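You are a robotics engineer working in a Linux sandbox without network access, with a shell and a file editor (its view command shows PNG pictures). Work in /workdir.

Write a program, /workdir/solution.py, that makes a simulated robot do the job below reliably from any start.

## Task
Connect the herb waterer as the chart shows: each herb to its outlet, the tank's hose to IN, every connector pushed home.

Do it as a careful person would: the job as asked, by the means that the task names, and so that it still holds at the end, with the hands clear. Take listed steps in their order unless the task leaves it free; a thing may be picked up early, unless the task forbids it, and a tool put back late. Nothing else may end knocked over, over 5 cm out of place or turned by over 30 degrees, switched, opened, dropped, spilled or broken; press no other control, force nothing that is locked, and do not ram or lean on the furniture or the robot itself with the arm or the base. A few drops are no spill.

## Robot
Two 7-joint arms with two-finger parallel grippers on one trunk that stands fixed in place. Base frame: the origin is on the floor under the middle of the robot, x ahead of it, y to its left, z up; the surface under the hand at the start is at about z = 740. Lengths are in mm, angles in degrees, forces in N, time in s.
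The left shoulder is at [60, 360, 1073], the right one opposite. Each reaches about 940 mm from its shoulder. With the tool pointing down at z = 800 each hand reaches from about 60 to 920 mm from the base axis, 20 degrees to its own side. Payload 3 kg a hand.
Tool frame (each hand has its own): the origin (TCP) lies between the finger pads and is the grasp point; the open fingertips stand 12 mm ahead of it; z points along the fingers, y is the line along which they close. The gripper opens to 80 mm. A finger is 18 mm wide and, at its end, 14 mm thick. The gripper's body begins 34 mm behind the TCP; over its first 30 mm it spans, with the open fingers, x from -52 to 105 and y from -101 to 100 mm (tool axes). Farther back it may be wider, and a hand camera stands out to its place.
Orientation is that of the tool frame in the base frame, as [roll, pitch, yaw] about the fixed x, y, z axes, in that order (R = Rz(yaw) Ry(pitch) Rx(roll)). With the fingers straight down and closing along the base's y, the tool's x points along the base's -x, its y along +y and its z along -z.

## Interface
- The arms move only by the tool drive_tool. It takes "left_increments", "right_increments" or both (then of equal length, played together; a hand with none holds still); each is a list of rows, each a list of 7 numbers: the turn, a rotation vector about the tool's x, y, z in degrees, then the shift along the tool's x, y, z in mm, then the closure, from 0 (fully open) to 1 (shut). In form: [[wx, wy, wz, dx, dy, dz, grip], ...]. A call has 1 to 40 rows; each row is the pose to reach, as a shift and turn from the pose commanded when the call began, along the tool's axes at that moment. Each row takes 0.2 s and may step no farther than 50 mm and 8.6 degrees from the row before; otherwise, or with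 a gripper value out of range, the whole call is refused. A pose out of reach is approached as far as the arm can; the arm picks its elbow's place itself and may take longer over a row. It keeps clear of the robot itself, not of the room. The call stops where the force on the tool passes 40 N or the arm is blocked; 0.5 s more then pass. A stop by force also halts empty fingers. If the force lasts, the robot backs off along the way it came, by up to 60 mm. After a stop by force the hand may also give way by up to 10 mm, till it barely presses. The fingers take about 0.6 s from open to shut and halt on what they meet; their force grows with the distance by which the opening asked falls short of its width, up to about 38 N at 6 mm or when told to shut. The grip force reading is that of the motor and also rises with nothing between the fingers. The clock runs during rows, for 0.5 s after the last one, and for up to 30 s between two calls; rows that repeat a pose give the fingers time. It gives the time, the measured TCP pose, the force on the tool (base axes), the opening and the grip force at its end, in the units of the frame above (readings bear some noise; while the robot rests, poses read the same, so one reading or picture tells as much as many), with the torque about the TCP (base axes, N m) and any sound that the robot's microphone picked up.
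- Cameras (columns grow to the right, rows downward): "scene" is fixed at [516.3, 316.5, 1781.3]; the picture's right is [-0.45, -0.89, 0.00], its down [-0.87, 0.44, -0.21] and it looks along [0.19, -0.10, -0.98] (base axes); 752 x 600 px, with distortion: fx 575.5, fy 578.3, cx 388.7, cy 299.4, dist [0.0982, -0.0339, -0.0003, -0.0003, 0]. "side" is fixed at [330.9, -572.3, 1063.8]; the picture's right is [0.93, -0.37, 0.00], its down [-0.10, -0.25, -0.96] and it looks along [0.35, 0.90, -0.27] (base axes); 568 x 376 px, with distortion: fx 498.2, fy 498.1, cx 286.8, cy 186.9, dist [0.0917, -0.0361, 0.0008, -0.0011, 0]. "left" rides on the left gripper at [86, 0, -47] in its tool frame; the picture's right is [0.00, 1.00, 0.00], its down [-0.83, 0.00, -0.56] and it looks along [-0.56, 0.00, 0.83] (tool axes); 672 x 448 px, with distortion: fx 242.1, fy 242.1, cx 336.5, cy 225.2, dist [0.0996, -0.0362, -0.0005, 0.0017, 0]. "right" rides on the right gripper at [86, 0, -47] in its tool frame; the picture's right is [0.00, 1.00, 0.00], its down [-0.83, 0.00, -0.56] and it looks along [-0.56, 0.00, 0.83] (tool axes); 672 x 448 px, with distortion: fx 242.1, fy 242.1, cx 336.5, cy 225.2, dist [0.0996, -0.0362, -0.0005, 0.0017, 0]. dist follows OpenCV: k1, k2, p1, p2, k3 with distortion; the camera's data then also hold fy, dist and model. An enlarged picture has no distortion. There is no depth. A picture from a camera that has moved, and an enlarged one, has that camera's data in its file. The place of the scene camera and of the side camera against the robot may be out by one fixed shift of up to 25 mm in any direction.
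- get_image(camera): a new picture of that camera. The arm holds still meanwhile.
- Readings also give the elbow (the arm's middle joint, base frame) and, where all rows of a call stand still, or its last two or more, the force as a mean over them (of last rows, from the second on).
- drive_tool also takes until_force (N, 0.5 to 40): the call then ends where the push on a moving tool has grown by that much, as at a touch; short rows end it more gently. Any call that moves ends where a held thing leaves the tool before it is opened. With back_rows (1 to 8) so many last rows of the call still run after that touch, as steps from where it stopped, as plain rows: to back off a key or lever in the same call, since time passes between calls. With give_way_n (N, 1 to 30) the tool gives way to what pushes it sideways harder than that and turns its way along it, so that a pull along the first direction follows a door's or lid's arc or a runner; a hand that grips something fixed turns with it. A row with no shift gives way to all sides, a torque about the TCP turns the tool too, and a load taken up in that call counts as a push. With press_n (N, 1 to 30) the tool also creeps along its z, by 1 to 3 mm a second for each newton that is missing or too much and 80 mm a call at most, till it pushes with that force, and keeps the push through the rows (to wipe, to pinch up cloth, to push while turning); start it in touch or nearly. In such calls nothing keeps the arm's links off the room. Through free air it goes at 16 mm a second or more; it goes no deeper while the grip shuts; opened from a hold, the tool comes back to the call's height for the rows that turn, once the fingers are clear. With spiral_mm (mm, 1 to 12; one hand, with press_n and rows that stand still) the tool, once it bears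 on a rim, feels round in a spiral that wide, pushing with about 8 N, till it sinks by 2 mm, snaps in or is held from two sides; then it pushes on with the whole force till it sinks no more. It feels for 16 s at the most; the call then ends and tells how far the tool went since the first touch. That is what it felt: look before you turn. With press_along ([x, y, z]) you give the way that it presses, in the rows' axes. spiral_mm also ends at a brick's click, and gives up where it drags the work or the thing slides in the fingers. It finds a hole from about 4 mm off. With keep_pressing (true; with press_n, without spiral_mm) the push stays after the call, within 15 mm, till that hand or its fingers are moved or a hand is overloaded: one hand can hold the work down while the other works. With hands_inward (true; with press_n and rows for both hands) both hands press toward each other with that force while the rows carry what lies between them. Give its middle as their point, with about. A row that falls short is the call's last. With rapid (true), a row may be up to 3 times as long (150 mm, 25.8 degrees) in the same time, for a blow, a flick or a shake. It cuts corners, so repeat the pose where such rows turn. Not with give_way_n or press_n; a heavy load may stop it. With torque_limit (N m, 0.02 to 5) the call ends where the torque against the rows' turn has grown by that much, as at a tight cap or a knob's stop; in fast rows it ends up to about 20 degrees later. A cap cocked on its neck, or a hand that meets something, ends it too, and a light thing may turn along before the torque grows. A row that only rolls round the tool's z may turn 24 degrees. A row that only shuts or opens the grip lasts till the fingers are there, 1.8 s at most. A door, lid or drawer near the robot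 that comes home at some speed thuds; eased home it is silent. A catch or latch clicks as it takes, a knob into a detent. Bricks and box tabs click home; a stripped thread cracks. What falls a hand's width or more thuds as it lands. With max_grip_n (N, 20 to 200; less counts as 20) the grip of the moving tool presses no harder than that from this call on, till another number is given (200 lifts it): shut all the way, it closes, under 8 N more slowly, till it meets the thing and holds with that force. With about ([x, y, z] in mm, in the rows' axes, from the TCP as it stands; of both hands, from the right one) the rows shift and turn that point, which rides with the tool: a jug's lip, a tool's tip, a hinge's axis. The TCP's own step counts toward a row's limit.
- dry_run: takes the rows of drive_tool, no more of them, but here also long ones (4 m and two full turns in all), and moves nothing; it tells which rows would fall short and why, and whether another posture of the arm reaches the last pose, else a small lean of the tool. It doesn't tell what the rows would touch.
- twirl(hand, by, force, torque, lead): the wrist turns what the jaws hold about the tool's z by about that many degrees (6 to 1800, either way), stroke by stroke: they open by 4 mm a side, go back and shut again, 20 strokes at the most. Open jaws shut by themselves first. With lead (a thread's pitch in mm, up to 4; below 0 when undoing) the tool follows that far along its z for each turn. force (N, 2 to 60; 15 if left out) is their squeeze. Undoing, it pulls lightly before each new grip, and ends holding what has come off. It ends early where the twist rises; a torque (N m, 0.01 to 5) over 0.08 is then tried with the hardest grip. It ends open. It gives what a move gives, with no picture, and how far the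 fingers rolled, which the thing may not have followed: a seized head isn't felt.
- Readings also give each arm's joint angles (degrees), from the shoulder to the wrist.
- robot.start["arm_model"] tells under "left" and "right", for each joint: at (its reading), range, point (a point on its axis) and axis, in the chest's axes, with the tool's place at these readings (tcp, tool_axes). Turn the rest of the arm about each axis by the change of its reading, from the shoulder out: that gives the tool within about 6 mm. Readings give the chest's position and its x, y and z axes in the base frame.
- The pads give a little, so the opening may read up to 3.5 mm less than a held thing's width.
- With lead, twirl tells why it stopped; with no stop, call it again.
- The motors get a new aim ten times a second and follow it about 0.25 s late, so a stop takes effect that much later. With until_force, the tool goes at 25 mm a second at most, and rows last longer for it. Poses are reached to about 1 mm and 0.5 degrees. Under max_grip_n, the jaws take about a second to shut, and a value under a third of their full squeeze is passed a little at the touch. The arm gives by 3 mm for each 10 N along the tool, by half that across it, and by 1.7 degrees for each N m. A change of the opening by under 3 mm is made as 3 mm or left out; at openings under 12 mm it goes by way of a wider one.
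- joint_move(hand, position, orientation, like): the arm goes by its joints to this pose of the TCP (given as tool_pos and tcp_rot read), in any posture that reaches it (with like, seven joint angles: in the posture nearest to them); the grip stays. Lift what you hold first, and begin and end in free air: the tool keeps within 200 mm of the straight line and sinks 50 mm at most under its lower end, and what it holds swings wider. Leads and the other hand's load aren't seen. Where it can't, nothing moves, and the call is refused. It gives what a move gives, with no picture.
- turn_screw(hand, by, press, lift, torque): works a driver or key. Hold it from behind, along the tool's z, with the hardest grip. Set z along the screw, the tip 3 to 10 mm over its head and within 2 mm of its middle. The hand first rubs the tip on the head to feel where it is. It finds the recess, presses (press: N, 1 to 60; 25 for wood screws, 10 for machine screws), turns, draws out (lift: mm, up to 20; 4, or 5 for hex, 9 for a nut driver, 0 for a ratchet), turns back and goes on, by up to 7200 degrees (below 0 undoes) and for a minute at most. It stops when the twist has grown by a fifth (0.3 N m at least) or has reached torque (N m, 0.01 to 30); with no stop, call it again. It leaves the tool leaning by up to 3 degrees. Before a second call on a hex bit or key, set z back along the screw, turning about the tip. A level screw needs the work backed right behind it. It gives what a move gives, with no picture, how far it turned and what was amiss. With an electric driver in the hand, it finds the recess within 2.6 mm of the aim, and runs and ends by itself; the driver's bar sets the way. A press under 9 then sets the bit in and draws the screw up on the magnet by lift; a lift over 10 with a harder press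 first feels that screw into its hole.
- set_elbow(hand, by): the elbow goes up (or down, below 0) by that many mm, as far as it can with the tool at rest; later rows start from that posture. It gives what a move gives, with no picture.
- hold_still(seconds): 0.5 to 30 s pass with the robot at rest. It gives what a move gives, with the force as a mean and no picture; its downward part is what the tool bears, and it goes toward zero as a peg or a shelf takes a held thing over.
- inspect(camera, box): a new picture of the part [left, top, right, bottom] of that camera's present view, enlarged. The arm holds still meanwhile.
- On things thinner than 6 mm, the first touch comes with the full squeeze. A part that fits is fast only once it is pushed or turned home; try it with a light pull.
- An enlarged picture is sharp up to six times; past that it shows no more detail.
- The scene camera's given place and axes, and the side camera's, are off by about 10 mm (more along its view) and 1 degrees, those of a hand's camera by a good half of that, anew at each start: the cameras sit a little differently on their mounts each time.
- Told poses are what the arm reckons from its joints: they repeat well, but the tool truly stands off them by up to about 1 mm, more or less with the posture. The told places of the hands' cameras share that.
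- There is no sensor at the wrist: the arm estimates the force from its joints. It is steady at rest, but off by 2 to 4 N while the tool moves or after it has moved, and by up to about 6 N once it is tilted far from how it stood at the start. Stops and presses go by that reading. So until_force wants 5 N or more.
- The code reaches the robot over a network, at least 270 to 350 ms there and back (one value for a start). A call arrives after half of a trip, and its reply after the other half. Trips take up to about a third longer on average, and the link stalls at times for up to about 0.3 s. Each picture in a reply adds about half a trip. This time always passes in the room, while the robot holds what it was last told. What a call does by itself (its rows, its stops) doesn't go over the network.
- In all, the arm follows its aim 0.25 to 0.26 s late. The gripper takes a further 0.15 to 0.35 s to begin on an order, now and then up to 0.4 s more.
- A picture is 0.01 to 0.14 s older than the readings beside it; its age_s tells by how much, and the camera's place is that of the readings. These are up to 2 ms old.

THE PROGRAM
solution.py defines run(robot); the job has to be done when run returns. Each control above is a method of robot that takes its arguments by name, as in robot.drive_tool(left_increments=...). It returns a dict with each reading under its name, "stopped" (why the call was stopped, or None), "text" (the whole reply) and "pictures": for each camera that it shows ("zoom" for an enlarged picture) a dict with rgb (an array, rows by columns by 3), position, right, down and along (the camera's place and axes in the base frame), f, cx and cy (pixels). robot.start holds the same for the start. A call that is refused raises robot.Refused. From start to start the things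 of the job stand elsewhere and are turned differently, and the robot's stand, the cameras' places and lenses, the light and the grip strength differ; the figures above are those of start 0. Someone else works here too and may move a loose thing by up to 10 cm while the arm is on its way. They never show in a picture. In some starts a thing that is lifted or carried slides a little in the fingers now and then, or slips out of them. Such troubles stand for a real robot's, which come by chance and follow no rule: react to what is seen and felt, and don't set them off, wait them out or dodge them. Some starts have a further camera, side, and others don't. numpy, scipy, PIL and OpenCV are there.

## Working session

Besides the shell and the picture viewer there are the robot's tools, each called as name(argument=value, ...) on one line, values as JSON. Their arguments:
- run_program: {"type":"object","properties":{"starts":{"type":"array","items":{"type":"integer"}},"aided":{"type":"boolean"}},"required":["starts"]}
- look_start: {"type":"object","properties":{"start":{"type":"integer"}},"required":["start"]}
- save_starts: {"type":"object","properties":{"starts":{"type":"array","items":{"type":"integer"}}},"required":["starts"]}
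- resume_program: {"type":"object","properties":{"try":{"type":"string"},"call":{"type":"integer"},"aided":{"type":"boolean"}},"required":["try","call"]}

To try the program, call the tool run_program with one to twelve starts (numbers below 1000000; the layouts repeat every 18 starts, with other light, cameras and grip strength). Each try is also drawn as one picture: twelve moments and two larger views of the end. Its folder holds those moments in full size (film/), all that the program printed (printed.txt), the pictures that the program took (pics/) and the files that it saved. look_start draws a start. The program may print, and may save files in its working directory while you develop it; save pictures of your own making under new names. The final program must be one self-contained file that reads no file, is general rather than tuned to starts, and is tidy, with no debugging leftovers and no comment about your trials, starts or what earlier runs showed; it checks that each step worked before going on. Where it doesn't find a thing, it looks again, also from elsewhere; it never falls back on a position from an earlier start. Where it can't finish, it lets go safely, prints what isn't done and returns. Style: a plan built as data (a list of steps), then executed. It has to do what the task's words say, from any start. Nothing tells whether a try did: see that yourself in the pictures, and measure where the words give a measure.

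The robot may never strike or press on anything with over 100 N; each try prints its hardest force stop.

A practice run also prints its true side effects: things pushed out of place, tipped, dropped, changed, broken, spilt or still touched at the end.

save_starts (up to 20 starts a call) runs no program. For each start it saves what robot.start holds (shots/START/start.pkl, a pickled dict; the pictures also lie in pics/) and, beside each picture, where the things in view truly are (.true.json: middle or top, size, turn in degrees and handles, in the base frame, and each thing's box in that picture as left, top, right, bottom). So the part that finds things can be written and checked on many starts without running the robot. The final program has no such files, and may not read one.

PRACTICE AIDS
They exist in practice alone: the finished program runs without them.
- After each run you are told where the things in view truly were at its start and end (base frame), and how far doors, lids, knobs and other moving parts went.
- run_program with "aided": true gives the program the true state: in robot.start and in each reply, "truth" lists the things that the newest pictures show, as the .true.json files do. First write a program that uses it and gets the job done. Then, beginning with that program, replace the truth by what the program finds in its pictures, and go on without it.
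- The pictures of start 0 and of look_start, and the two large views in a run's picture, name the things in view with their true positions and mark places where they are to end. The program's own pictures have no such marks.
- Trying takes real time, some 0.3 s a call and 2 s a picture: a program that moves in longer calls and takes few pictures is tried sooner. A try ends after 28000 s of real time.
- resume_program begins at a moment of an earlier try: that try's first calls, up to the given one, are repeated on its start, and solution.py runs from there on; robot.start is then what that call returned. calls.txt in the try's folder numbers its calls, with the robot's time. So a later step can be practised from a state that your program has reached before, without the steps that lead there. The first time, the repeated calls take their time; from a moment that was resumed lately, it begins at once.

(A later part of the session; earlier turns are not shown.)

```bash
cd /workdir && sed -n 1,360p src/p6_skills.py
```

```text
# ------------------------------------------------------------------ skills

# The hand leans back and grips a connector's rear, which keeps its motor out of the plants.
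GRIP_TILT, GRIP_BACK = 28.0, 9.0
# Heights of the tool over the table: fingertips just over the table, or just over the tubes.
DEEP, HIGH = 15.7, 20.5
# The widest gap at which a connector counts as home.
FLUSH = 0.55
GRIP_OPENING, TUBE_OPENINGS = 22.0, (28.0, 15.0)
FINGER_WIDTH, FINGER_THICKNESS, FINGER_AHEAD = 18.0, 14.0, 12.0
FLYING_HEIGHT, CARRY_HEIGHT, CARRY_OUT = 170.0, 80.0, 135.0
PLANT_HEIGHT, TANK_HEIGHT, TANK_WIDTH = 150.0, 130.0, 105.0
# How far the tank may stand out and leave the hand room at the socket beside it.
TANK_LEEWAY = 22.0

# The places on the hand that come nearest to things, in the tool's frame.
CAMERA_POINTS = np.array([(x, y, z) for y in np.linspace(-24, 24, 7) for x, z in ((94, -45), (111, -66))], float)
HAND_POINTS = np.array(
    [(x, y, z) for y in np.linspace(-101, 101, 21) for x, z in ((-13, -34), (13, -34), (-18, -42), (18, -42))]
    + [(-52, y, z) for y in (-40, 0, 40) for z in (-43, -81)] + list(CAMERA_POINTS)
    + [(x, y, FINGER_AHEAD) for y in np.linspace(-24, 24, 5) for x in (-9, 9)], float)


def finger_prints(pose, inner, outer):
    """Points that cover the fingertips' way, from `inner` to `outer` on both sides of the tool."""
    return pose.to_base([(x, side * y, FINGER_AHEAD) for x in np.linspace(-0.55, 0.55, 10) * FINGER_WIDTH
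                         for y in np.linspace(inner, outer, 10) for side in (-1, 1)])


def gap_to(connector, points):
    """How far points are from a connector, seen from above."""
    offsets = (points - connector.position)[:, :2]
    along, across = offsets @ heading(connector.yaw)[:2], np.abs(offsets @ heading(connector.yaw + 90)[:2])
    return min(np.hypot(np.maximum(np.maximum(first - along, along - last), 0), np.maximum(across - half, 0)).min()
               for first, last, half in ((-FRONT, FRONT, HALF_WIDTH), (TAIL, FRONT + PIN_LENGTH, 3.0)))


@dataclass
class Grip:
    """How to take a connector: by its body, `back` behind its middle, or by its tube at a given pose."""
    connector: Connector
    rise: float
    back: float = GRIP_BACK
    tilt: float = GRIP_TILT
    turn: float = 0.0
    on_tube: Pose = None
    opening: float = GRIP_OPENING
    arm: Arm = None

    def pose(self, connector=None):
        """The hand's pose, for the connector where it lies or in another place."""
        if self.on_tube:
            return self.on_tube.shifted(connector.position - self.connector.position) if connector else self.on_tube
        connector = connector or self.connector
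        return Pose(connector.point(-self.back) + (self.rise - HALF_WIDTH) * UP, connector.yaw + self.turn, self.tilt)

    def holds(self):
        least, most = (2.0, 8.0) if self.on_tube else (12.0, 16.5)
        return least < self.arm.opening < most

    def check(self):
        if not self.holds():
            raise Trouble(f"the {self.arm.name} hand's opening of {self.arm.opening:.1f} mm shows a bad grip")


@dataclass
class Held:
    """A connector between the fingers: its middle in the tool's frame, and its pitch less the hand's tilt."""
    colour: str
    position: np.ndarray
    lean: float

    @classmethod
    def of(cls, connector, pose):
        return cls(connector.colour, pose.to_tool(connector.position), connector.pitch - pose.tilt)

    def connector(self, pose):
        return Connector(self.colour, pose.to_base(self.position), pose.yaw, pose.tilt + self.lean, pose.roll)

    def pose_for(self, connector):
        """The hand's pose that puts it there, as nearly as the hand's camera and motor allow."""
        pose = Pose(np.zeros(3), connector.yaw, float(np.clip(-self.lean, GRIP_TILT - 4, GRIP_TILT + 7)))
        return pose.shifted(connector.point(FRONT + PIN_LENGTH) - self.connector(pose).point(FRONT + PIN_LENGTH))


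class Worker:
    """The robot, what it knows of the equipment, and its skills."""

    def __init__(self, robot):
        link = Link(robot)
        self.arms = [Arm(link, name) for name in SIDE]
        self.active = None
        self.row = None
        self.boxes = []
        self.tank = np.zeros((0, 2))
        self.pushed_back = set()
        self.plugged = {}
        self.tubes = []
        self.unpaired = []
        self.failed_at = []
        self.raked_at = []
        self.slid_to = []

    # Getting about.

    def rise(self, arm):
        safe = (self.row.table if self.row else NOMINAL_TABLE) + FLYING_HEIGHT
        if arm.pose.position[2] < safe - 40:
            arm.glide(arm.pose.at_height(safe))

    def park(self, arm):
        rest = Pose(np.array([350.0, arm.side * 430.0, 1080.0]))
        if not arm.is_at(rest, 6.0):
            self.rise(arm)
            arm.swing(rest)

    def use(self, arm):
        """Clears the way for an arm by parking the other."""
        for other in self.arms:
            if other is not arm:
                self.park(other)
        self.active = arm
        return arm

    def fly(self, arm, pose):
        """Takes an empty hand to a pose, high over everything on the way."""
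        self.rise(self.use(arm))
        arm.swing(pose.at_height(max(pose.position[2], self.row.table + FLYING_HEIGHT)))
        if not arm.is_at(pose, 6.0):
            arm.move(pose)

    def hand_is_clear(self, pose, margin=5.0):
        """Whether the hand keeps off the boxes, the tank, and the plugged connectors with their raised tubes."""
        out, along, height = (self.row.measure(pose.to_base(HAND_POINTS)) - [margin, 0.0, margin]).T
        tank_out, tank_left = self.tank.max(axis=0, initial=-np.inf)
        hits = (out < tank_out) & (height < TANK_HEIGHT) & (along < tank_left + 5 + margin)
        out, alongs = out - self.row.front_at(along), self.row.measure(self.row.sockets)[:, 1]
        hits |= (out < 0) & (height < PLANT_HEIGHT) & (along < alongs[0] + 55 + margin)
        low = (out < 70) & (height < np.interp(out, [40, 70], [SOCKET_HEIGHT + HALF_WIDTH, 25.0]))
        for socket in self.plugged:
            hits |= low & (np.abs(along - alongs[socket]) < 8 + margin)
        return not hits.any()

    # Finding things.

    def find_sockets(self):
        """Finds the row of sockets and calibrates both hand cameras on it."""
        left = self.use(self.arms[0])
        line = []
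        for x, y, z in ((400, 130, 1050), (330, 60, 1080), (450, 200, 1020), (330, 200, 1050)):
            pose = Pose(np.array([x, y, z], float), 0.0, 10.0)
            left.swing(pose)
            views = [left.look_at(np.array([x + 250, y + aside, NOMINAL_TABLE + 40]), 2) for aside in (-300, 0, 300)]
            line = socket_chain([point for view in views for point in spot_sockets(view, NOMINAL_TABLE)])
            if len(line) == SOCKET_COUNT:
                break
        else:
            raise Trouble(f"{len(line)} sockets are in sight, not {SOCKET_COUNT}")
        row, views = Row(line), {arm.name: [] for arm in self.arms}
        for shift in (0, 45, -45):
            for arm, middle, far in zip(self.arms, (60, -190), (230, -110)):
                self.use(arm)
                for out, along, height, yaw, tilt, roll in (
                        (130, 0, 170, 0, -20, 0), (140, 0, 150, 0, 0, 0), (130, -120 * arm.side, 130, 35 * arm.side, 10, 0),
                        (130, 0, 140, 0, 10, 25), (130, 0, 140, 0, 10, -25), (100, 0, 100, 0, 20, 0),
                        (130, 120 * arm.side, 130, -35 * arm.side, 10, 0), (130, 0.8 * far, 130, 0, 20, 0),
                        (130, 1.25 * far, 130, 0, 20, 0)):
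                    along += middle + shift
                    arm.swing(Pose(row.point(out + max(row.front_at(along), 0), along, height), row.yaw + yaw, tilt, roll))
                    views[arm.name].append(arm.look())
            fit = adjust_bundle(row, views)
            if fit:
                self.row, mounts = fit
                for arm in self.arms:
                    arm.mount = mounts[arm.name]
                return
        raise Trouble("the views of the sockets do not agree")

    def read_chart(self):
        """The sockets that the chart joins; they also tell which sockets share a box."""
        row, arm = self.row, self.arms[0]
        for out, along, height in ((150, 0, 340), (180, 40, 290), (130, -30, 370)):
            self.fly(arm, Pose(row.point(out, along, height), row.yaw, 42.0))
            chart = arm.look_at(row.point(-180, 0, 170), 2)
            labels = []
            for middle in row.sockets + 25 * UP:
                if not any(view.shows([middle + 55 * row.left, middle - 55 * row.left], 15.0).all() for view in labels):
                    labels.append(arm.look_at(middle - 65 * row.left, 2.5))
            try:
                pairs, inlet = read_chart(chart, labels, row)
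            except Trouble:
                continue
            is_pot = np.isin(np.arange(SOCKET_COUNT), [pot for pot, _ in pairs])
            self.boxes = [box.tolist() for box in np.split(np.arange(SOCKET_COUNT), np.flatnonzero(np.diff(is_pot)) + 1)]
            return pairs, inlet
        raise Trouble("the chart could not be read")

    def overlook(self):
        """Views of the whole table from above; they also tell where the boxes stand now."""
        row, arm = self.row, self.active
        pose = Pose(row.point(175, -10, 430), row.yaw, -8.0)
        arm = arm if arm.posture_for(pose) else self.arms[arm is self.arms[0]]
        self.fly(arm, pose)
        views = [arm.look()] + [arm.look_at(row.point(135, along, 0), 2.6) for along in (-400, -135, 135, 400)]
        self.follow_boxes(views)
        return views

    def survey(self, open_sockets):
        """Maps the table and pairs the ends of the tubes that are meant for these sockets."""
        survey = Survey(self.overlook(), self.row, self.plugged.values())
        ends = [*(self.plugged[socket] for socket in open_sockets if socket in self.plugged),
                *(each for each in survey.connectors if each.colour == "green")][:len(open_sockets) + 2]
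        self.tank = survey.tank
        self.tubes = find_tubes(survey, ends, len(open_sockets), self.tubes) if open_sockets else []
        self.unpaired = [end for end in ends if not self.tube_of(end)]
        return survey

    def follow_boxes(self, views):
        """Notices where a box has been moved."""
        discs = np.array([disc for view in views for disc in spot_sockets(view, self.row.table)]).reshape(-1, 3)
        for box in self.boxes:
            others = np.delete(self.row.sockets, box, axis=0)
            own = discs[np.linalg.norm(discs[:, None] - others, axis=2).min(axis=1) > 12]
            places = match_box(self.row.sockets[box], [box.index(each) for each in self.free_sockets(box)], own)
            if np.linalg.norm(places - self.row.sockets[box], axis=1).max() > 5.0:
                note("moved", box, (places - self.row.sockets[box]).T[:2].ravel())
                self.place_box(box, places)
                self.row = Row(self.row.sockets)
                self.pushed_back -= set(box)

    def place_box(self, box, places):
        self.row.sockets[box] = places
        for socket, connector in self.plugged.items():
            vars(connector).update(vars(self.home_of(socket, connector.colour)))

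    def free_sockets(self, box):
        return [socket for socket in box if socket not in self.plugged]

    def box_of(self, socket):
        return next(box for box in self.boxes if socket in box)

    def home_of(self, socket, colour):
        """A connector as it sits in a socket."""
        box = self.box_of(socket)
        yaw = Row(self.row.sockets[box]).yaw if len(box) > 1 else self.row.yaw
        return Connector(colour, self.row.sockets[socket] - FRONT * heading(yaw), yaw)

    # Choosing how.

    def arms_for(self, pose):
        """The arms that reach a pose, the one that is more at ease there first."""
        return sorted((arm for arm in self.arms if arm.posture_for(pose)), key=lambda arm: arm.strain(pose))

    def has_room(self, grip, survey):
        """Whether the hand can come down and shut there without meeting anything else."""
        pose, half = grip.pose(), TUBE_RADIUS if grip.on_tube else HALF_WIDTH
        outer = grip.opening / 2 + FINGER_THICKNESS
        prints, camera = finger_prints(pose, half + 2.5, outer), pose.to_base(CAMERA_POINTS)
        others = [other for other in survey.connectors if other is not grip.connector or grip.on_tube]
        low = np.vstack([prints, camera[camera[:, 2] < self.row.table + 2 * HALF_WIDTH + 0.5]])
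        if any(gap_to(other, low) < 0.5 for other in others) or not self.hand_is_clear(pose):
            return False
        if not grip.on_tube and survey.cords_at(finger_prints(pose, 0.0, 4.0) * [1, 1, 0] + (self.row.table + 14) * UP) > 10:
            return False
        return survey.cords_at(prints) <= 3 or (grip.rise == HIGH and not survey.is_crossed(grip.connector))

    def workable(self, grips, survey):
        """Those of the grips that there is room for, once for each arm that reaches them."""
        for grip in grips:
            place, apart = grip.pose().position, 25.0 if grip.on_tube else 6.0
            if all(np.linalg.norm(place - failed) > apart for failed in self.failed_at) and self.has_room(grip, survey):
                yield from (replace(grip, arm=arm) for arm in self.arms_for(grip.pose()))

    def direct_grip(self, connector, socket, survey):
        """The best grip by a hand that can take the connector straight to the socket, or None."""
        home = self.home_of(socket, connector.colour)
        grips = self.workable([Grip(connector, DEEP), Grip(connector, HIGH, GRIP_BACK - 1.5)], survey)
        return next((grip for grip in grips if grip.arm.posture_for(grip.pose(home).shifted(5 * home.axis))), None)

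    def tube_grips(self, connector, path):
        """The grips along these points of a connector's tube."""
        for before, point, after, turn in ((*points, turn) for points in zip(path, path[2:], path[4:]) for turn in (0, 180)):
            pose = Pose(point, bearing(before - after) + turn, 12.0).at_height(self.row.table + 14.4)
            for opening in TUBE_OPENINGS:
                yield Grip(connector, DEEP, on_tube=pose.shifted(-1.0 * heading(pose.yaw)), opening=opening)

    def any_grips(self, connector, survey):
        """The grips by which a connector can at least be moved: on its body, then on its tube."""
        grips = [Grip(connector, rise, back if turn == 0 else -back, 20.0, turn)
                 for back in (3.0, -4.0, 9.0, -11.0) for rise in (DEEP, HIGH) for turn in (0.0, 180.0)]
        return self.workable([*grips, *self.tube_grips(connector, self.path_of(connector, survey)[2:90])], survey)

    def tube_of(self, connector):
        return next((tube for tube in self.tubes if connector in tube.ends), None)

    def loose_tubes(self, survey):
        return [tube for tube in self.tubes if all(end in survey.connectors for end in tube.ends)]

    def path_of(self, connector, survey):
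        """The points of a connector's tube from its boot on."""
        tube = self.tube_of(connector)
        return tube.path_from(connector) if tube and len(tube.path) else first_stretch(survey, connector)

    def free_place(self, grip, survey, socket, least):
        """A place at least so far off, with room round it, where a gripped connector can be laid, and taken
        to its socket from, without pulling at a plug or bowing its tube over the table's edge."""
        row, old, tube = self.row, grip.connector, self.tube_of(grip.connector)
        anchor = tube.other_end(old).point(TAIL) if tube else row.sockets[-1]
        longest = max(np.linalg.norm(old.point(TAIL) - anchor),
                      TUBE_LENGTH + (70 if tube in self.loose_tubes(survey) else -70))
        others = sum((survey.silhouette(other) for other in survey.connectors if other is not old), np.uint8(0) * survey.cords)
        room, open_table = (cv2.distanceTransform((busy == 0).astype(np.uint8), cv2.DIST_L2, 3)
                            for busy in (others, survey.cords))
        to_grip = (grip.pose().position - old.position) * [1, 1, 0]
        places = []
        for out, along, turn in product(range(115, 216, 10), range(-450, 451, 10), [0] if grip.on_tube else [0, -25, 25]):
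            new = Connector(old.colour, row.point(out, along, HALF_WIDTH), old.yaw + turn)
            way = new.position - old.position
            pulls = way @ unit(to_grip) > max(np.linalg.norm(way) / 2, np.linalg.norm(to_grip) / 8)
            if np.linalg.norm(way) > least and (pulls or not grip.on_tube):
                pixels = survey.pixels([new.point(ahead) for ahead in (-12, 0, 12)])
                reach = reach_of(row, anchor, new.point(TAIL), TUBE_LENGTH + 10) if tube else 0.0
                places.append((np.linalg.norm(way) / 5 + abs(turn) / 5 + 0.7 * max(reach - survey.edge + 45, 0)
                               - min(sample(room, pixels).min(), 36)
                               - 0.5 * min(sample(open_table, pixels).min(), 12), new))
        for _, new in sorted(places, key=lambda place: place[0]):
            again = Grip(new, HIGH)
            takers = [arm for arm in self.arms if socket is None or arm.posture_for(again.pose(self.home_of(socket, old.colour)))]
            if (np.linalg.norm(new.point(TAIL) - anchor) < longest
                    and grip.arm.posture_for(grip.pose(new)) and self.hand_is_clear(grip.pose(new))
                    and self.hand_is_clear(again.pose(), 12.0)
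                    and any(arm.posture_for(again.pose().shifted(-20 * arm.side * row.left)) for arm in takers)):
                return new
        return None

    def rake_start(self, connector, survey):
        """An arm and a pose for its shut fingers between the boxes and a connector or its tube, or None.
        Where raking has not moved the connector, it is tried once more, farther along the tube."""
        row = self.row
        tried = [start for place, start in self.raked_at if np.linalg.norm(place - connector.position) < 8]
        places = [(connector.point(-4), HALF_WIDTH, 19.5),
                  *((point, TUBE_RADIUS, 15.8) for point in self.path_of(connector, survey)[1:44])]
        places = [place for place in places if all(np.linalg.norm(place[0] - start) > 45 for start in tried)]
        for (place, half, height), tilt in product(places if len(tried) < 2 else [], (22.0, 28.0)):
            start = Pose(place + (half + 8) * row.inward, row.yaw, tilt).at_height(row.table + height)
            prints = finger_prints(start, 0.0, FINGER_THICKNESS)
            arms = self.arms_for(start)
            if arms and self.hand_is_clear(start, 2.0) and all(gap_to(each, prints) > 0.5 for each in survey.connectors):
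                return arms[0], start
        return None

    def best_slide(self, connectors, survey):
        """An arm, a pose for its shut fingertips on one of these connectors, and the way to slide that
        one, more or less lengthwise, so that it lies free; or None."""
        row, slides = self.row, []
        for connector, ahead, aside in product(connectors, (50, -50), (-20, 0, 20)):
            beside, tube = heading(connector.yaw + 90), self.tube_of(connector)
            start = Pose(connector.position + aside / 5 * beside, row.yaw).at_height(row.table + 2 * HALF_WIDTH + FINGER_AHEAD)
```

```bash
cd /workdir && sed -n 361,700p src/p6_skills.py; cat src/dev_tail.py
```

```text
            way = ahead * heading(connector.yaw) + aside * beside
            end, body = start.shifted(way), np.array([connector.point(along) + way for along in (TAIL, 0.0, FRONT)])
            arms = [arm for arm in self.arms_for(start) if arm.posture_for(end)]
            others = [other for other in survey.connectors if other is not connector]
            anchor = row.sockets[-1] if connector.colour == "blue" or not tube else tube.other_end(connector).point(TAIL)
            pulls = ahead > 0 and tube not in self.loose_tubes(survey) and np.linalg.norm(body[0] - anchor) > TUBE_LENGTH - 50
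            if arms and not pulls and self.hand_is_clear(start) and self.hand_is_clear(end):
                drawback = (abs(row.measure(end.position)[0] - 165) / 8 + survey.cords_at(finger_prints(end, 8.0, 24.0)) / 5
                            - min([25.0, *(gap_to(other, body) for other in others)])
                            + 20 * sum(gap_to(other, finger_prints(start, 0.0, FINGER_THICKNESS)) == 0 for other in others)
                            + 20 * sum(np.linalg.norm(end.position - tried) < 15 for tried in self.slid_to))
                slides.append((drawback, arms[0], start, way))
        return min(slides, key=lambda slide: slide[0])[1:] if slides else None

    # Handling.

    def take(self, grip):
        """Looks closely at a connector and grips it; gives it as it then lies."""
        arm, connector = grip.arm, grip.connector
        pose = arm.posture_for(grip.pose())
        arm.asked_opening = grip.opening
        self.fly(arm, pose.shifted(95 * UP))
        self.failed_at.append(pose.position)
        if not grip.on_tube:
            views = [arm.look_at(connector.position, 3)]
            arm.move(pose.shifted(40 * UP))
            views.append(arm.look_at(connector.position, 2.5))
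            connector, agreeing = fit_connector(connector, views, [4, 4, 1, 8, 3, 10], 5.0)
            note("close", self.row.measure(connector.position), connector.yaw, connector.pitch, agreeing)
            if agreeing < 0.45:
                raise Trouble("the connector is not as it was seen")
            aim = grip.pose(connector)
            pose = replace(aim, yaw=pose.yaw + wrap(aim.yaw - pose.yaw))
            pose = pose.at_height(max(pose.position[2] - 0.5, self.row.table + grip.rise))
        arm.settle(pose.shifted(18 * UP))
        if arm.glide(pose, speed=30.0, until_force=12.0) and arm.pose.position[2] > pose.position[2] + 2.0:
            raise Trouble("the fingers came down on something")
        arm.set_opening(0.0)
        note("gripped", arm)
        grip.check()
        self.failed_at.clear()
        return connector

    def carry(self, grip, pose):
        """Lifts a gripped connector and takes it to a pose, as near the boxes as the hand's body allows,
        so that its tube bows out no farther than it must."""
        arm, row = grip.arm, self.row
        start, goal = row.measure([arm.pose.position, pose.position])
        lead = np.clip(goal[1] - start[1], -50, 50) * (1.0 if start[0] < CARRY_OUT + 25 else 0.3)
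        arm.move(arm.pose.at_height(row.table + CARRY_HEIGHT), speed=80.0)
        grip.check()
        for out, detour in product(np.arange(CARRY_OUT, CARRY_OUT + 80, 15), (0, 1)):
            way = [replace(arm.pose, position=row.point(out, start[1] + lead, CARRY_HEIGHT)),
                   *[replace(pose, position=row.point(out, goal[1], CARRY_HEIGHT))] * detour,
                   pose.at_height(row.table + CARRY_HEIGHT)]
            if all(self.hand_is_clear(a.toward(b, part), 8.0) for a, b in zip(way, way[1:]) for part in np.arange(0, 0.9, 0.1)):
                break
        note("carry", out, detour)
        arm.move(*way, pose, speed=120.0)
        grip.check()

    def sight(self, grip, held, socket):
        """Brings a connector before its socket and measures, from both sides, where the box stands now."""
        arm, home, box = grip.arm, self.home_of(socket, held.colour), self.box_of(socket)
        hover = held.pose_for(home).shifted(-40 * home.axis + 30 * UP)
        aside = 32 * self.row.left * np.sign((arm.pose.position - hover.position) @ self.row.left)
        self.carry(grip, hover.shifted(aside))
        views = [arm.look_at(home.point(FRONT), 1.4)]
        arm.move(hover.shifted(-aside), speed=100.0)
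        views.append(arm.look_at(home.point(FRONT), 1.4))
        old = self.row.sockets[socket].copy()
        self.place_box(box, follow_box(self.row, box, self.free_sockets(box), views))
        note("box", self.row.sockets[socket] - old, wrap(self.home_of(socket, "").yaw - home.yaw))

    @staticmethod
    def check_hold(grip, held):
        """Looks how a connector is held now: its tube may have swung it between the fingers."""
        arm, guess = grip.arm, held.connector(grip.arm.pose)
        view = arm.look_at(guess.position, 3)
        connector, agreeing = fit_connector(guess, [view], [0.15, 1, 2, 0.5, 5, 1], root=root_of_tube(guess, view))
        note("held", connector.position - guess.position, wrap(connector.yaw - guess.yaw), connector.pitch, guess.pitch, agreeing)
        grip.check()
        if agreeing < 0.35 or abs(connector.pitch) > 22:
            raise Trouble("the connector has slipped in the fingers")
        return Held.of(connector, arm.pose)

    @staticmethod
    def push(arm, pose, axis, force):
        """Pushes along an axis toward a pose and beyond, with this force at most, and tells whether a snap was heard."""
        short = (pose.position - arm.pose.position) @ axis
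        arm.shift(np.linspace(0, short + 24, 41)[1:, None] * axis, until_force=force)
        note("push", force, [l for l in arm.link.readings["text"].split("\n") if l.startswith("heard")], arm.pose.position - pose.position, arm.pose.tilt - pose.tilt, arm.force, arm.reading("moment"))
        return "snap" in arm.link.readings["text"]

    def plug(self, grip, socket):
        """Takes a connector to a socket and pushes it in. Where the pin is seen to have missed, it aims anew."""
        arm, lying = grip.arm, self.take(grip)
        held = Held.of(lying, arm.pose)
        held = replace(held, position=held.position * [1, 0, 1])
        for _ in range(3):
            self.sight(grip, held, socket)
            held, home = self.check_hold(grip, held), self.home_of(socket, held.colour)
            pose = held.pose_for(home)
            arm.glide(pose.shifted(-18 * home.axis + 24 * UP), pose.shifted(-15 * home.axis), speed=60.0)
            if np.linalg.norm(arm.force) > 12.0:
                arm.glide(pose.shifted(-40 * home.axis + 40 * UP), speed=60.0)
                raise Trouble("something is in the hand's way before the socket")
            arm.settle(pose.shifted(-12 * home.axis))
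            snapped = self.push(arm, pose, home.axis, 30.0)
            if not snapped:
                held = self.check_hold(grip, held)
            miss = held.connector(arm.pose).point(FRONT + PIN_LENGTH) - home.point(FRONT + PIN_LENGTH)
            note("miss", snapped, miss)
            if snapped or (abs(miss[2]) < 3.0 and miss @ home.axis > 1.0 - PIN_LENGTH):
                self.plugged[socket] = home
                self.release(arm, home)
                return home
            arm.glide(arm.pose.shifted(-20 * home.axis), speed=30.0)
        raise Trouble("the pin does not go into the socket")

    @staticmethod
    def release(arm, home):
        arm.set_opening(GRIP_OPENING)
        arm.glide(arm.pose.shifted(25 * UP - 4 * home.axis), speed=50.0)

    def gap_at(self, arm, home):
        """Looks, if need be again from elsewhere, how far a plugged connector stands off its socket,
        and where that socket is now."""
        for back, height, tilt in ((45, 95, 10.0), (30, 125, 5.0)):
            pose = Pose(home.point(-back) + height * UP, home.yaw, tilt)
            if np.linalg.norm(arm.pose.position - pose.position) < 150:
                arm.glide(arm.pose.at_height(max(arm.pose.position[2], home.position[2] + 60)), pose, speed=150.0)
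            if not arm.is_at(pose, 6.0):
                self.park(arm)
                self.fly(arm, pose)
            found = gap_at_socket(arm.look_at(home.point(FRONT), 4), home)
            note("gap", found and found[0], found and found[1] - home.point(FRONT))
            if found:
                return found
        return None, None

    def seat(self, socket):
        """Makes sure that a plugged connector is home. One that is not hangs down a little, so it is
        gripped as it hangs, levelled and pushed again; if its pin is out, it is only taken away."""
        home = self.plugged[socket]
        grip = Grip(home, DEEP - 1.0)
        grip.arm = arm = self.use(next((arm for arm in (self.active, *self.arms)
                                        if arm.posture_for(grip.pose().shifted(5 * home.axis))), self.active))
        arm.asked_opening = GRIP_OPENING
        for more_droop, force in ((0.0, 33.0), (1.0, 36.0), (-1.5, 38.0), (2.0, 38.0), (None, None)):
            gap, place = self.gap_at(arm, home)
            if gap is None:
                break
            given_way = np.linalg.norm(place - home.point(FRONT))
            if given_way > 2.0:
                home.position = place - FRONT * home.axis
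            if gap < FLUSH:
                return
            if force is None:
                raise Trouble(f"the connector stays {gap:.1f} mm short of home")
            if given_way > 8.0 and gap < PIN_LENGTH:
                self.line_up()
                self.use(arm).asked_opening = GRIP_OPENING
                continue
            droop = more_droop + (np.clip(4.3 * gap, 3.0, 6.0) if gap < 3.0 else 3.0)
            hanging = replace(home, position=home.point(FRONT - gap + 0.5) - FRONT * heading(home.yaw, droop), pitch=droop)
            start = replace(grip.pose(hanging), tilt=GRIP_TILT + droop)
            arm.move(start.shifted(30 * UP), speed=100.0)
            arm.glide(start, speed=30.0, until_force=12.0)
            arm.set_opening(0.0)
            note("regrip", arm)
            if gap > PIN_LENGTH + 1.5:
                break
            if grip.holds():
                arm.glide(grip.pose().shifted((0.5 - gap) * home.axis))
                self.push(arm, grip.pose(), home.axis, force)
            self.release(arm, home)
        del self.plugged[socket]
        raise Trouble("the connector has not stayed in its socket")

    def let_go(self, arm):
        """Puts down whatever a hand may hold and raises it."""
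        if 2.0 < arm.opening < 17.0 and arm.asked_opening == 0.0:
            out, along, height = self.row.measure(arm.pose.position)
            if height > 30:
                arm.glide(replace(arm.pose, position=self.row.point(max(out, CARRY_OUT - 20), along, height)), speed=80.0)
                arm.glide(arm.pose.at_height(self.row.table + HIGH + 1.0), speed=60.0, until_force=12.0)
        arm.set_opening(max(GRIP_OPENING, arm.opening + 4.0))
        arm.glide(arm.pose.at_height(max(arm.pose.position[2], self.row.table + 120)), speed=80.0)

    def rake(self, connector, arm, start):
        """Draws a connector that lies too near the boxes for the hand out toward the robot."""
        row = self.row
        stroke = np.clip(135 - row.measure(connector.position)[0], 25, 80) + 6
        self.raked_at.append((connector.position, start.position))
        arm.asked_opening = 0.0
        self.fly(arm, start.shifted(45 * UP))
        if arm.glide(start, speed=30.0, until_force=10.0) and arm.pose.position[2] > start.position[2] + 8.0:
            raise Trouble("the fingers came down on something")
        if arm.glide(arm.pose.shifted(-stroke * row.inward), speed=50.0, until_force=8.0):
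            note("rake stopped", arm)
            arm.glide(arm.pose.toward(start.at_height(arm.pose.position[2]), 0.4), speed=50.0)
        arm.move(arm.pose.shifted(3 * row.inward + 50 * UP), speed=80.0)

    def slide(self, arm, start, way):
        """Slides a connector over the table under the shut fingertips."""
        self.slid_to.append(start.position + way)
        arm.asked_opening = 0.0
        self.fly(arm, start.shifted(30 * UP))
        arm.settle(start.shifted(8 * UP))
        arm.glide(start.shifted(-5 * UP), speed=15.0, until_force=7.0)
        arm.shift(np.r_[0, 0, 0, np.linspace(0, 1, 8)][:, None] * way, press_n=7.0)
        note("slid", arm)
        arm.move(arm.pose.shifted(40 * UP), speed=80.0)

    def relay(self, grip, new):
        """Lays a connector in a new place."""
        arm = grip.arm
        self.take(grip)
        pose = replace(grip.pose(new), yaw=arm.pose.yaw + wrap(new.yaw - grip.connector.yaw))
        lift = (10.0 if grip.on_tube else 25.0) * UP
        arm.move(arm.pose.shifted(lift), pose.shifted(lift), speed=80.0)
        arm.glide(pose.shifted(2.0 * UP), speed=30.0, until_force=12.0)
        self.let_go(arm)

    def move_aside(self, connector, grips, survey, socket=None, least=20.0):
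        """Lays a connector in a free place, if one of the grips allows that, and tells whether it did."""
        for grip in islice(grips, 6):
            new = self.free_place(grip, survey, socket, least)
            if new:
                note("relay", socket, grip.arm.name, grip.rise, grip.back, grip.turn, bool(grip.on_tube), self.row.measure(grip.pose().position), self.row.measure(new.position), new.yaw)
                self.relay(grip, new)
                vars(connector).update(vars(new))
                return True
        return False

    def make_ready(self, connector, socket, survey):
        """Moves a connector that cannot be plugged in as it lies, or else the neighbour that hems it in."""
        beside_boxes = not self.hand_is_clear(Grip(connector, HIGH).pose(), 7.0) and abs(connector.axis @ self.row.left) > 0.6
        if beside_boxes and self.row.measure(connector.position)[0] < 160:
            start = self.rake_start(connector, survey)
            if start:
                note("rake", self.row.measure(start[1].position), start[0].name)
                self.rake(connector, *start)
                return
        body = np.array([connector.point(along) for along in (TAIL, 0.0, FRONT)])
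        near = sorted((each for each in survey.connectors if gap_to(each, body) < 30), key=lambda each: gap_to(each, body))
        if any(self.move_aside(each, self.any_grips(each, survey), survey, socket if each is connector else None) for each in near):
            return
        self.failed_at, self.raked_at = [], []
        slide = self.best_slide(near, survey)
        if not slide:
            raise Trouble("there is no room to take the connector")
        note("slide", slide[0].name, self.row.measure(slide[1].position), slide[2])
        self.slide(*slide)

    # Chores: each tells whether it found something to do.

    def push_box_back(self):
        """Pushes a box that stands out of line against the batten behind, so that it won't give way to a plug:
        at its middle, or at its outer end if it is too heavy for that."""
        row = self.row
        outs = row.measure(row.sockets)[:, 0]
        for box in self.boxes:
            free, middle = self.free_sockets(box), row.sockets[box].mean(axis=0)
            if outs[box].max() < 4.0 or not free:
                continue
            for socket in min(free, key=lambda each: np.linalg.norm(row.sockets[each] - middle)), max(free, key=outs.item):
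                if socket not in self.pushed_back and (outs[socket] > 8.0 or self.pushed_back.isdisjoint(box)):
                    self.pushed_back.add(socket)
                    touch = Pose(row.sockets[socket] - 14 * row.inward + 4 * UP, row.yaw, 33.0)
                    arm = next(iter(self.arms_for(touch.shifted(40 * row.inward))), self.arms[0])
                    arm.asked_opening = 0.0
                    self.fly(arm, replace(touch, tilt=20.0).shifted(-25 * row.inward + 40 * UP))
                    arm.glide(touch.shifted(-10 * row.inward), speed=80.0)
                    note("push back", box, socket, outs[box], arm)
                    self.push(arm, touch.shifted(outs[socket] * row.inward), row.inward, 33.0)
                    arm.glide(replace(arm.pose, tilt=25.0).shifted(-20 * row.inward + 10 * UP), speed=60.0)
                    return True
        return False

    def line_up(self):
        for _ in range(4):
            self.overlook()
            if not self.push_box_back():
                break

    def push_tank_back(self, survey):
        """Pushes the tank back, once and not far, if it leaves the hand no room at the socket beside it."""
        row, arm = self.row, self.arms[1]
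        outs, alongs = survey.tank.T
        left = alongs.max(initial=-np.inf)
        excess = outs[alongs > left - 40].max(initial=0.0) - TANK_LEEWAY
        if excess <= 0 or "tank" in self.pushed_back or len(row.sockets) - 1 in self.plugged:
            return False
        self.pushed_back.add("tank")
        touch = Pose(row.point(outs[alongs > left - 70].max() + 15, left - TANK_WIDTH / 2, 45), row.yaw, 39.0)
        arm.asked_opening = 0.0
        self.fly(arm, replace(touch, tilt=20.0).shifted(-40 * row.inward + 50 * UP))
        arm.glide(touch.shifted(-12 * row.inward), speed=60.0)
        arm.glide(touch.shifted(min(excess + 6, 42) * row.inward), speed=20.0, until_force=25.0)
        note("tank", excess, arm)
        arm.glide(replace(arm.pose, tilt=25.0).shifted(-40 * row.inward + 20 * UP), speed=60.0)
        return True

    def haul_in(self, survey):
        """Draws in a tube whose connector hangs over the table's edge, by swinging it round its other end."""
        row, path = self.row, hanging_tube(survey, self.unpaired)
        for grip in self.workable(self.tube_grips(None, path[:-16]), survey) if path is not None else ():
            start, pivot = grip.arm.posture_for(grip.pose()).at_height(row.table + 35), path[-10]
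            for turn in sorted(range(-100, 101, 10), key=abs):
                arc = [replace(start, yaw=start.yaw + angle, position=pivot + Rotation.from_euler(
                    "z", angle, degrees=True).apply(start.position - pivot)) for angle in np.linspace(0, turn, 5)]
                out, along, _ = row.measure(arc[-1].position)
                ends_as = grip.arm.posture_for(arc[-1])
                if out < CARRY_OUT and abs(along) < 430 and ends_as and abs(ends_as.yaw - arc[-1].yaw) < 1 and self.hand_is_clear(arc[-1]):
                    note("haul", grip.arm.name, row.measure([pivot, start.position, arc[-1].position]).ravel(), start.yaw, turn)
                    self.take(grip)
                    grip.arm.glide(*arc, speed=70.0)
                    note("hauled", grip.arm)
                    self.let_go(grip.arm)
                    return True
        return False

    def clear_edge(self, survey, chosen):
        """Draws in a loose tube whose middle is over the table's edge, or an end that the tube with the
        chosen connector could sweep off."""
        for tube in self.loose_tubes(survey):
            reach = (self.row.measure(tube.points)[:, 0].max() if len(tube.path)
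                     else reach_of(self.row, *(end.point(TAIL) for end in tube.ends)))
            overhangs = reach > survey.edge - 3
            for end in sorted(tube.ends, key=lambda end: abs(self.row.measure(end.position)[1])):
                if overhangs or (chosen not in tube.ends and self.row.measure(end.position)[0] > survey.edge - 25):
                    if self.move_aside(end, (grip for grip in self.any_grips(end, survey) if not grip.on_tube), survey):
                        return True
        return False

# ---- development only
import pickle, time, traceback, sys
np.set_printoptions(precision=1, suppress=True, linewidth=220)
LOG, NOTES, EVENTS, W = [], {}, [], [None]
_corrected = Arm.corrected
def _logged(self, picture):
    view = _corrected(self, picture)
    f = sys._getframe(2)
    while f.f_code.co_name.startswith('<'): f = f.f_back
    w = W[0]
    LOG.append(dict(hand=self.name, tag=f.f_code.co_name, view={k: v for k, v in vars(view).items() if k != 'rgb'},
                    pose=vars(self.pose), opening=self.opening, clock=self.link.readings.get('clock'), truth=self.link.readings.get('truth'),
                    calls=CALLS[0], sockets=None if w.row is None else w.row.sockets.copy(), plugged={k: c.colour for k, c in w.plugged.items()}))
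    return view
Arm.corrected = _logged
CALLS = [0]
LIMIT = 2200
_call = Link.call
def _counted(self, control, **a):
    CALLS[0] += 1
    if W[0].arms[0].link.readings['clock'] > LIMIT: raise SystemError('time limit')
    r = _call(self, control, **a)
    if control not in ('inspect', 'get_image'):
        h = 'right' if 'right_increments' in a or a.get('hand') == 'right' else 'left'
        extra = [l for l in r['text'].split('\n') if not l.startswith(('left_', 'right_', 'chest', 'clock', 'truth'))]
        f = sys._getframe(1); names = []
        while f and len(names) < 5: names.append(f.f_code.co_name); f = f.f_back
        TRACE.append(f"{CALLS[0]} t{r.get('clock')} {'<'.join(names)} {h} {r.get(h+'_tool_pos')} {r.get(h+'_tcp_rot')} F{r.get(h+'_force')} o{r.get(h+'_opening')} J{r.get(h+'_joint angles')} E{r.get(h+'_elbow')} {r.get('stopped')} {' '.join(extra)[:400]}")
    return r
TRACE = []
Link.call = _counted
def _fmt(x):
    if isinstance(x, Arm):
        return f"{x.name} {W[0].row.measure(x.pose.position)} {x.pose.angles} F{x.force} o{x.opening}"
    if isinstance(x, dict): return ' '.join(_fmt(v) for v in x.values())
    if isinstance(x, float): return f"{x:.2f}"
    return str(x)
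def note(*a):
    line = f"[{CALLS[0]} p{len(LOG)} t{W[0].arms[0].link.readings['clock']:.0f}] " + ' '.join(_fmt(x) for x in a)
    EVENTS.append(line)
_print = print
def print(*a):
    note('PRINT', *a); _print(*a)
_init = Worker.__init__
RESUME = None
def _winit(self, robot):
    W[0] = self
    if not RESUME:
        _init(self, robot)
        NOTES['first'] = {a.name: (vars(a.first_pose), vars(a.first_view)) for a in self.arms}
        return
    old = pickle.load(open(f'/workdir/runs/{RESUME[0]}/log.pkl', 'rb')); n = old['notes']
    s0 = pickle.load(open('/workdir/shots/0/start.pkl', 'rb'))
    robot.start['pictures'] = s0['pictures']
    _init(self, robot)
    for a in self.arms:
        a.mount = n['mounts'][a.name]
        if 'first' in n: a.first_pose, a.first_view = Pose(**n['first'][a.name][0]), View(**n['first'][a.name][1])
        else: a.first_pose = Pose(np.zeros(3))
        if a.opening < 17: a.asked_opening = 0.0
    NOTES['first'] = {a.name: (vars(a.first_pose), vars(a.first_view)) for a in self.arms}
    self.row, self.boxes = Row(n['sockets'].copy()), [[0, 1, 2], [3, 4, 5, 6, 7, 8], [9, 10]]
    last = [e for e in old['log'] if e['calls'] <= RESUME[1]][-1]
    self.active = self.arms[last['hand'] == 'right']
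    if 'sockets' in last: self.row.sockets[:] = last['sockets']
    self.plugged = {k: self.home_of(k, c) for k, c in last['plugged'].items()}
    self.find_sockets = lambda: None
    self.read_chart = lambda: ([(0, 5), (1, 7), (2, 3), (9, 6), (10, 4)], 8)
    CALLS[0] = RESUME[1]
Worker.__init__ = _winit
_run = run
EXPERIMENT = None
def run(robot):
    try:
        (EXPERIMENT or _run)(robot)
    except Exception:
        print(traceback.format_exc())
    finally:
        w = W[0]
        if w.row is not None: NOTES.update(sockets=next((e['sockets'] for e in LOG if e['sockets'] is not None), w.row.sockets), mounts={a.name: a.mount for a in w.arms})
        pickle.dump(dict(log=LOG, notes=NOTES), open('log.pkl', 'wb'))
        open('trace.txt', 'w').write('\n'.join(TRACE) + '\n')
        open('events.txt', 'w').write('\n'.join(EVENTS) + '\n')
```

```bash
cd /workdir && cat dev.py ev.sh sv2.py ok.py t4.py t6.py tj.py | head -200; ls runs | tail -30
```

```text
import pickle,glob,re,sys,os,time
from mont import mont,save
_parts=sorted(glob.glob('src/p*.py'))
for _p in _parts: exec(compile(open(_p).read(),_p,'exec'),globals())
np.set_printoptions(precision=1,suppress=True,linewidth=220)
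class Run:
    def __init__(s,d):
        s.d=d if '/' in d else 'runs/'+d
        L=pickle.load(open(s.d+'/log.pkl','rb')); s.log=L['log']; s.notes=L['notes']
        s.files=[f for f in sorted(glob.glob(s.d+'/pics/*.png'),key=lambda f:int(os.path.basename(f).split('_')[0])) if not os.path.basename(f).startswith('000_') and re.search('_(left|right|zoom).png',f)]
        if len(s.files)!=len(s.log): s.files=s.files[len(s.files)-len(s.log):]
    def view(s,i):
        k={a:b for a,b in s.log[i]['view'].items() if a!='n'}
        return View(cv2.imread(s.files[i])[...,::-1].copy(),**k)
    def idx(s,tag): return [i for i,e in enumerate(s.log) if e['tag']==tag]
    def views(s,tag): return [s.view(i) for i in s.idx(tag)]
    def pose(s,i): return Pose(**s.log[i]['pose'])
def draw_survey(S,scale=1.4,extra=None):
    im=cv2.resize(S.rgb,None,fx=scale,fy=scale,interpolation=cv2.INTER_CUBIC)
    P=lambda p:tuple(np.round((S.pixels(p)+.5)*scale-.5).astype(int).tolist())
    for k,c in enumerate(S.connectors):
        cv2.arrowedLine(im,P(c.point(0)),P(c.point(30)),(255,0,255),1,tipLength=.2); cv2.putText(im,str(k),P(c.point(42)),0,.5,(255,255,0),1)
    return im
def note(*a): pass
def draw_fit(c,v,size=70,px=400,extra=()):
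    s=v.scale_at(c.position); m=v.project(c.position); k=px/(size*s)
    M=np.array([[-k,0,px/2+k*m[0]],[0,-k,px/2+k*m[1]]])
    im=cv2.warpAffine(v.rgb,M,(px,px),flags=cv2.INTER_CUBIC)
    for cc,col in [(c,(255,0,255))]+[(e,(255,255,0)) for e in extra]:
        for corners,_ in outlines(cc,v):
            cv2.polylines(im,[np.round(16*(corners@M[:,:2].T+M[:,2])).astype(np.int32)],True,col,1,cv2.LINE_AA,4)
    return im
def groups(r,tag):
    I=r.idx(tag); G=[]
    for i in I:
        if G and G[-1][-1]==i-1 and not (tag=='overlook' and len(G[-1])==5): G[-1].append(i)
        else: G.append([i])
    return G
BOXES=[[0,1,2],[3,4,5,6,7,8],[9,10]]
PAIRS=[(0,5),(1,7),(2,3),(9,6),(10,4)]
def state(r,k):
    """survey k of a run: views,row,plugged"""
    G=groups(r,'overlook')[k]; views=[r.view(i) for i in G]
    e=r.log[min(G[-1]+1,len(r.log)-1)]; e0=r.log[G[0]]
    row=Row(e['sockets'].copy()) if e['tag']!='overlook' else Row(e0['sockets'].copy())
    pl={}
    for s,c in e0['plugged'].items():
        yaw=Row(row.sockets[next(b for b in BOXES if s in b)]).yaw
        pl[s]=Connector(c,row.sockets[s]-FRONT*heading(yaw),yaw)
    return views,row,pl
def open_ends(S,pl):
    return [pl[a] for p in PAIRS for a,b in (p,p[::-1]) if a in pl and b not in pl]+[c for c in S.connectors if c.colour=='green']
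# brief events of a run
cut -c1-${2:-150} runs/$1/events.txt | grep -v -E '\] (close|gripped|held|moved|push back)|carry 135.00 0|push 30.00 ..heard: snap|gap (-|0\.[0-4])'
from dev import *
# usage: sv2.py run:k,k,k run:k ...
ims=[]
for a in sys.argv[1:]:
    name,ks=a.split(':'); r=Run(name);row=Row(r.notes['sockets']);G=groups(r,'overlook')
    g=plane_grid(row.point(-30,540,3),-row.left,-row.inward,1080,350,1.9)
    for k in (map(int,ks.split(',')) if ks else range(len(G))):
        im=mosaic([r.view(i) for i in G[k]],plane_grid(row.point(-30,540,3),-row.left,-row.inward,1080,350,.95))[0]
        im=cv2.resize(im,None,fx=.5,fy=.5,interpolation=cv2.INTER_AREA)
        cv2.putText(im,name[-4:]+':'+str(k),(3,im.shape[0]-6),0,.5,(255,255,0),1);ims.append(im)
save('tmp/a.png',mont(ims,3))
import sys,re,glob
# ok.py RUNPREFIX : brief statistics of the events
for d in sorted(glob.glob(f'runs/{sys.argv[1]}*')):
    try: ev=open(d+'/events.txt').read()
    except OSError: continue
    n=lambda s:len(re.findall(s,ev))
    print(d[5:],'t',re.findall(r' t(\d+)\]',ev)[-1],'moves',n(r'\] MOVE'),'relay',n(r'\] relay'),'rake',n(r'\] rake \['),'slide',n(r'\] slide'),'haul',n(r'\] haul '),'regrip',n(r'\] regrip'),'nosnap',n('miss False'),'|',[l.split(': ',1)[-1][:45] for l in re.findall(r'PRINT (.*)',ev)])
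from dev import *
class FakeArm(Arm):
    def __init__(s,name): s.name=name; s.side=SIDE[name]
def worker(row,pl):
    w=Worker.__new__(Worker); w.arms=[FakeArm('left'),FakeArm('right')]; w.active=w.arms[0]; w.row=row; w.boxes=BOXES
    w.tank=np.zeros((0,2)); w.pushed_back=set(); w.plugged=pl; w.tubes=[]; w.unpaired=[]; w.failed_at=[]; w.raked_at=[]; w.slid_to=[]
    return w
import dev
dev.note=lambda *a: print('   ',*a)
def decide(r,k,tubes=(),draw=None):
    views,row,pl=state(r,k); w=worker(row,pl); w.tubes=list(tubes)
    plan=make_plan(PAIRS,8)
    t=time.time()
    w.overlook=lambda: views; S=w.survey([s for st in plan if st.colour=='green' and not st.is_plugged(w) for s in st.sockets])
    print(k,'plugged',list(pl),'n',len(S.connectors),'edge',round(S.edge),'sure',[round(t.sureness) for t in w.tubes],'unp',len(w.unpaired),'tank',S.tank.max(axis=0,initial=-999),'t %.1f'%(time.time()-t))
    p=hanging_tube(S,w.unpaired)
    if p is not None: print('   hanging',len(p),row.measure(p[[0,-1]]).ravel())
    steps=sorted([s for s in plan if not s.is_plugged(w)],key=lambda step: step.colour == "green" and not set(step.sockets) & set(w.plugged))
    t=time.time()
    c=None
    try:
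        if steps:
            step,c,sock=next_move(w,S,plan)
            g=w.direct_grip(c,sock,S)
            print('   ->',step.name[:18],sock,row.measure(c.position),round(c.yaw),g and (g.arm.name,g.rise),'t %.1f'%(time.time()-t))
    except Trouble as e: print('   T',e)
    if draw is not None:
        im=draw_survey(S,1.0)
        for j,tb in enumerate(w.tubes):
            cv2.polylines(im,[np.round(S.pixels(tb.points)).astype(np.int32)],False,[(255,0,0),(0,255,255),(255,128,0),(255,255,255),(0,128,255),(0,255,0)][j],1)
        if c: cv2.circle(im,tuple(np.round(S.pixels(c.position)).astype(int).tolist()),25,(255,255,0),2)
        cv2.putText(im,str(k),(5,370),0,.7,(255,255,0),2)
        draw.append(cv2.resize(im,None,fx=.75,fy=.75,interpolation=cv2.INTER_AREA))
    return w,S
if __name__=='__main__':
    r=Run(sys.argv[1]); ims=[]; tubes=[]
    ks=list(map(int,sys.argv[2:])) or range(len(groups(r,'overlook')))
    for k in ks:
        w,S=decide(r,k,tubes,ims); tubes=w.tubes
    save('tmp/a.png',mont(ims,2))
from t4 import *
import dev
r=Run(sys.argv[1]); tubes=[]
for k in map(int,sys.argv[2:]):
    w,S=decide(r,k,tubes); tubes=w.tubes
    plan=make_plan(PAIRS,8)
    w.relay=lambda *a:None; w.rake=lambda *a:None
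    print('   crossed',[tuple(np.round(w.row.measure(c.position)[:2])) for c in S.connectors if S.is_crossed(c)])
    try:
        step,c,sock=next_move(w,S,plan)
        t=time.time()
        if not w.direct_grip(c,sock,S): w.make_ready(c,sock,S)
        print('   t',round(time.time()-t,1))
    except Trouble as e: print('   T',e)
import sys,re
# tj.py run first last : short trace
run=sys.argv[1]; R=[tuple(map(int,a.split('-'))) for a in sys.argv[2:]]
for l in open(f'runs/{run}/trace.txt'):
    m=re.match(r'(\d+) t(\S+) (\S+) (left|right) (\[.*?\]) (\[.*?\]) F(\[.*?\]) o(\S+) J(\[.*?\]) E(\[.*?\]) (.*)',l)
    if not m: continue
    n=int(m[1])
    if any(a<=n<=b for a,b in R):
        f=lambda s:' '.join(f'{x:4.0f}' for x in eval(s))
        names=[x for x in m[3].split('<') if x not in('play','glide')]
        rest=m[11]; t=''
        if not rest.startswith('None'): t='STOP '+rest[:45]
        if 'out of reach' in rest: t+=' OOR '+re.search(r'\(row.*?degrees',rest)[0][:80] if re.search(r'\(row.*?degrees',rest) else ' OOR'
        if 'heard' in rest: t+=' '+rest[rest.index('heard'):][:20]
        print(n,m[2],'<'.join(names[:2])[:18].ljust(18),m[4][0],f(m[5]),'|',f(m[6]),'|',f(m[7]),'| o',m[8],'| J',f(m[9]),t)
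026_start111
026_start113
026_start124
026_start125
027_start111
027_start124
027_start125
028_start124
029_start115
029_start118
029_start121
029_start122
030_start115
031_start108
031_start109
031_start110
031_start112
031_start113
031_start119
031_start123
031_start125
032_start113
033_start113
034_start109
035_start111
035_start114
035_start116
035_start117
035_start120
035_start124
```

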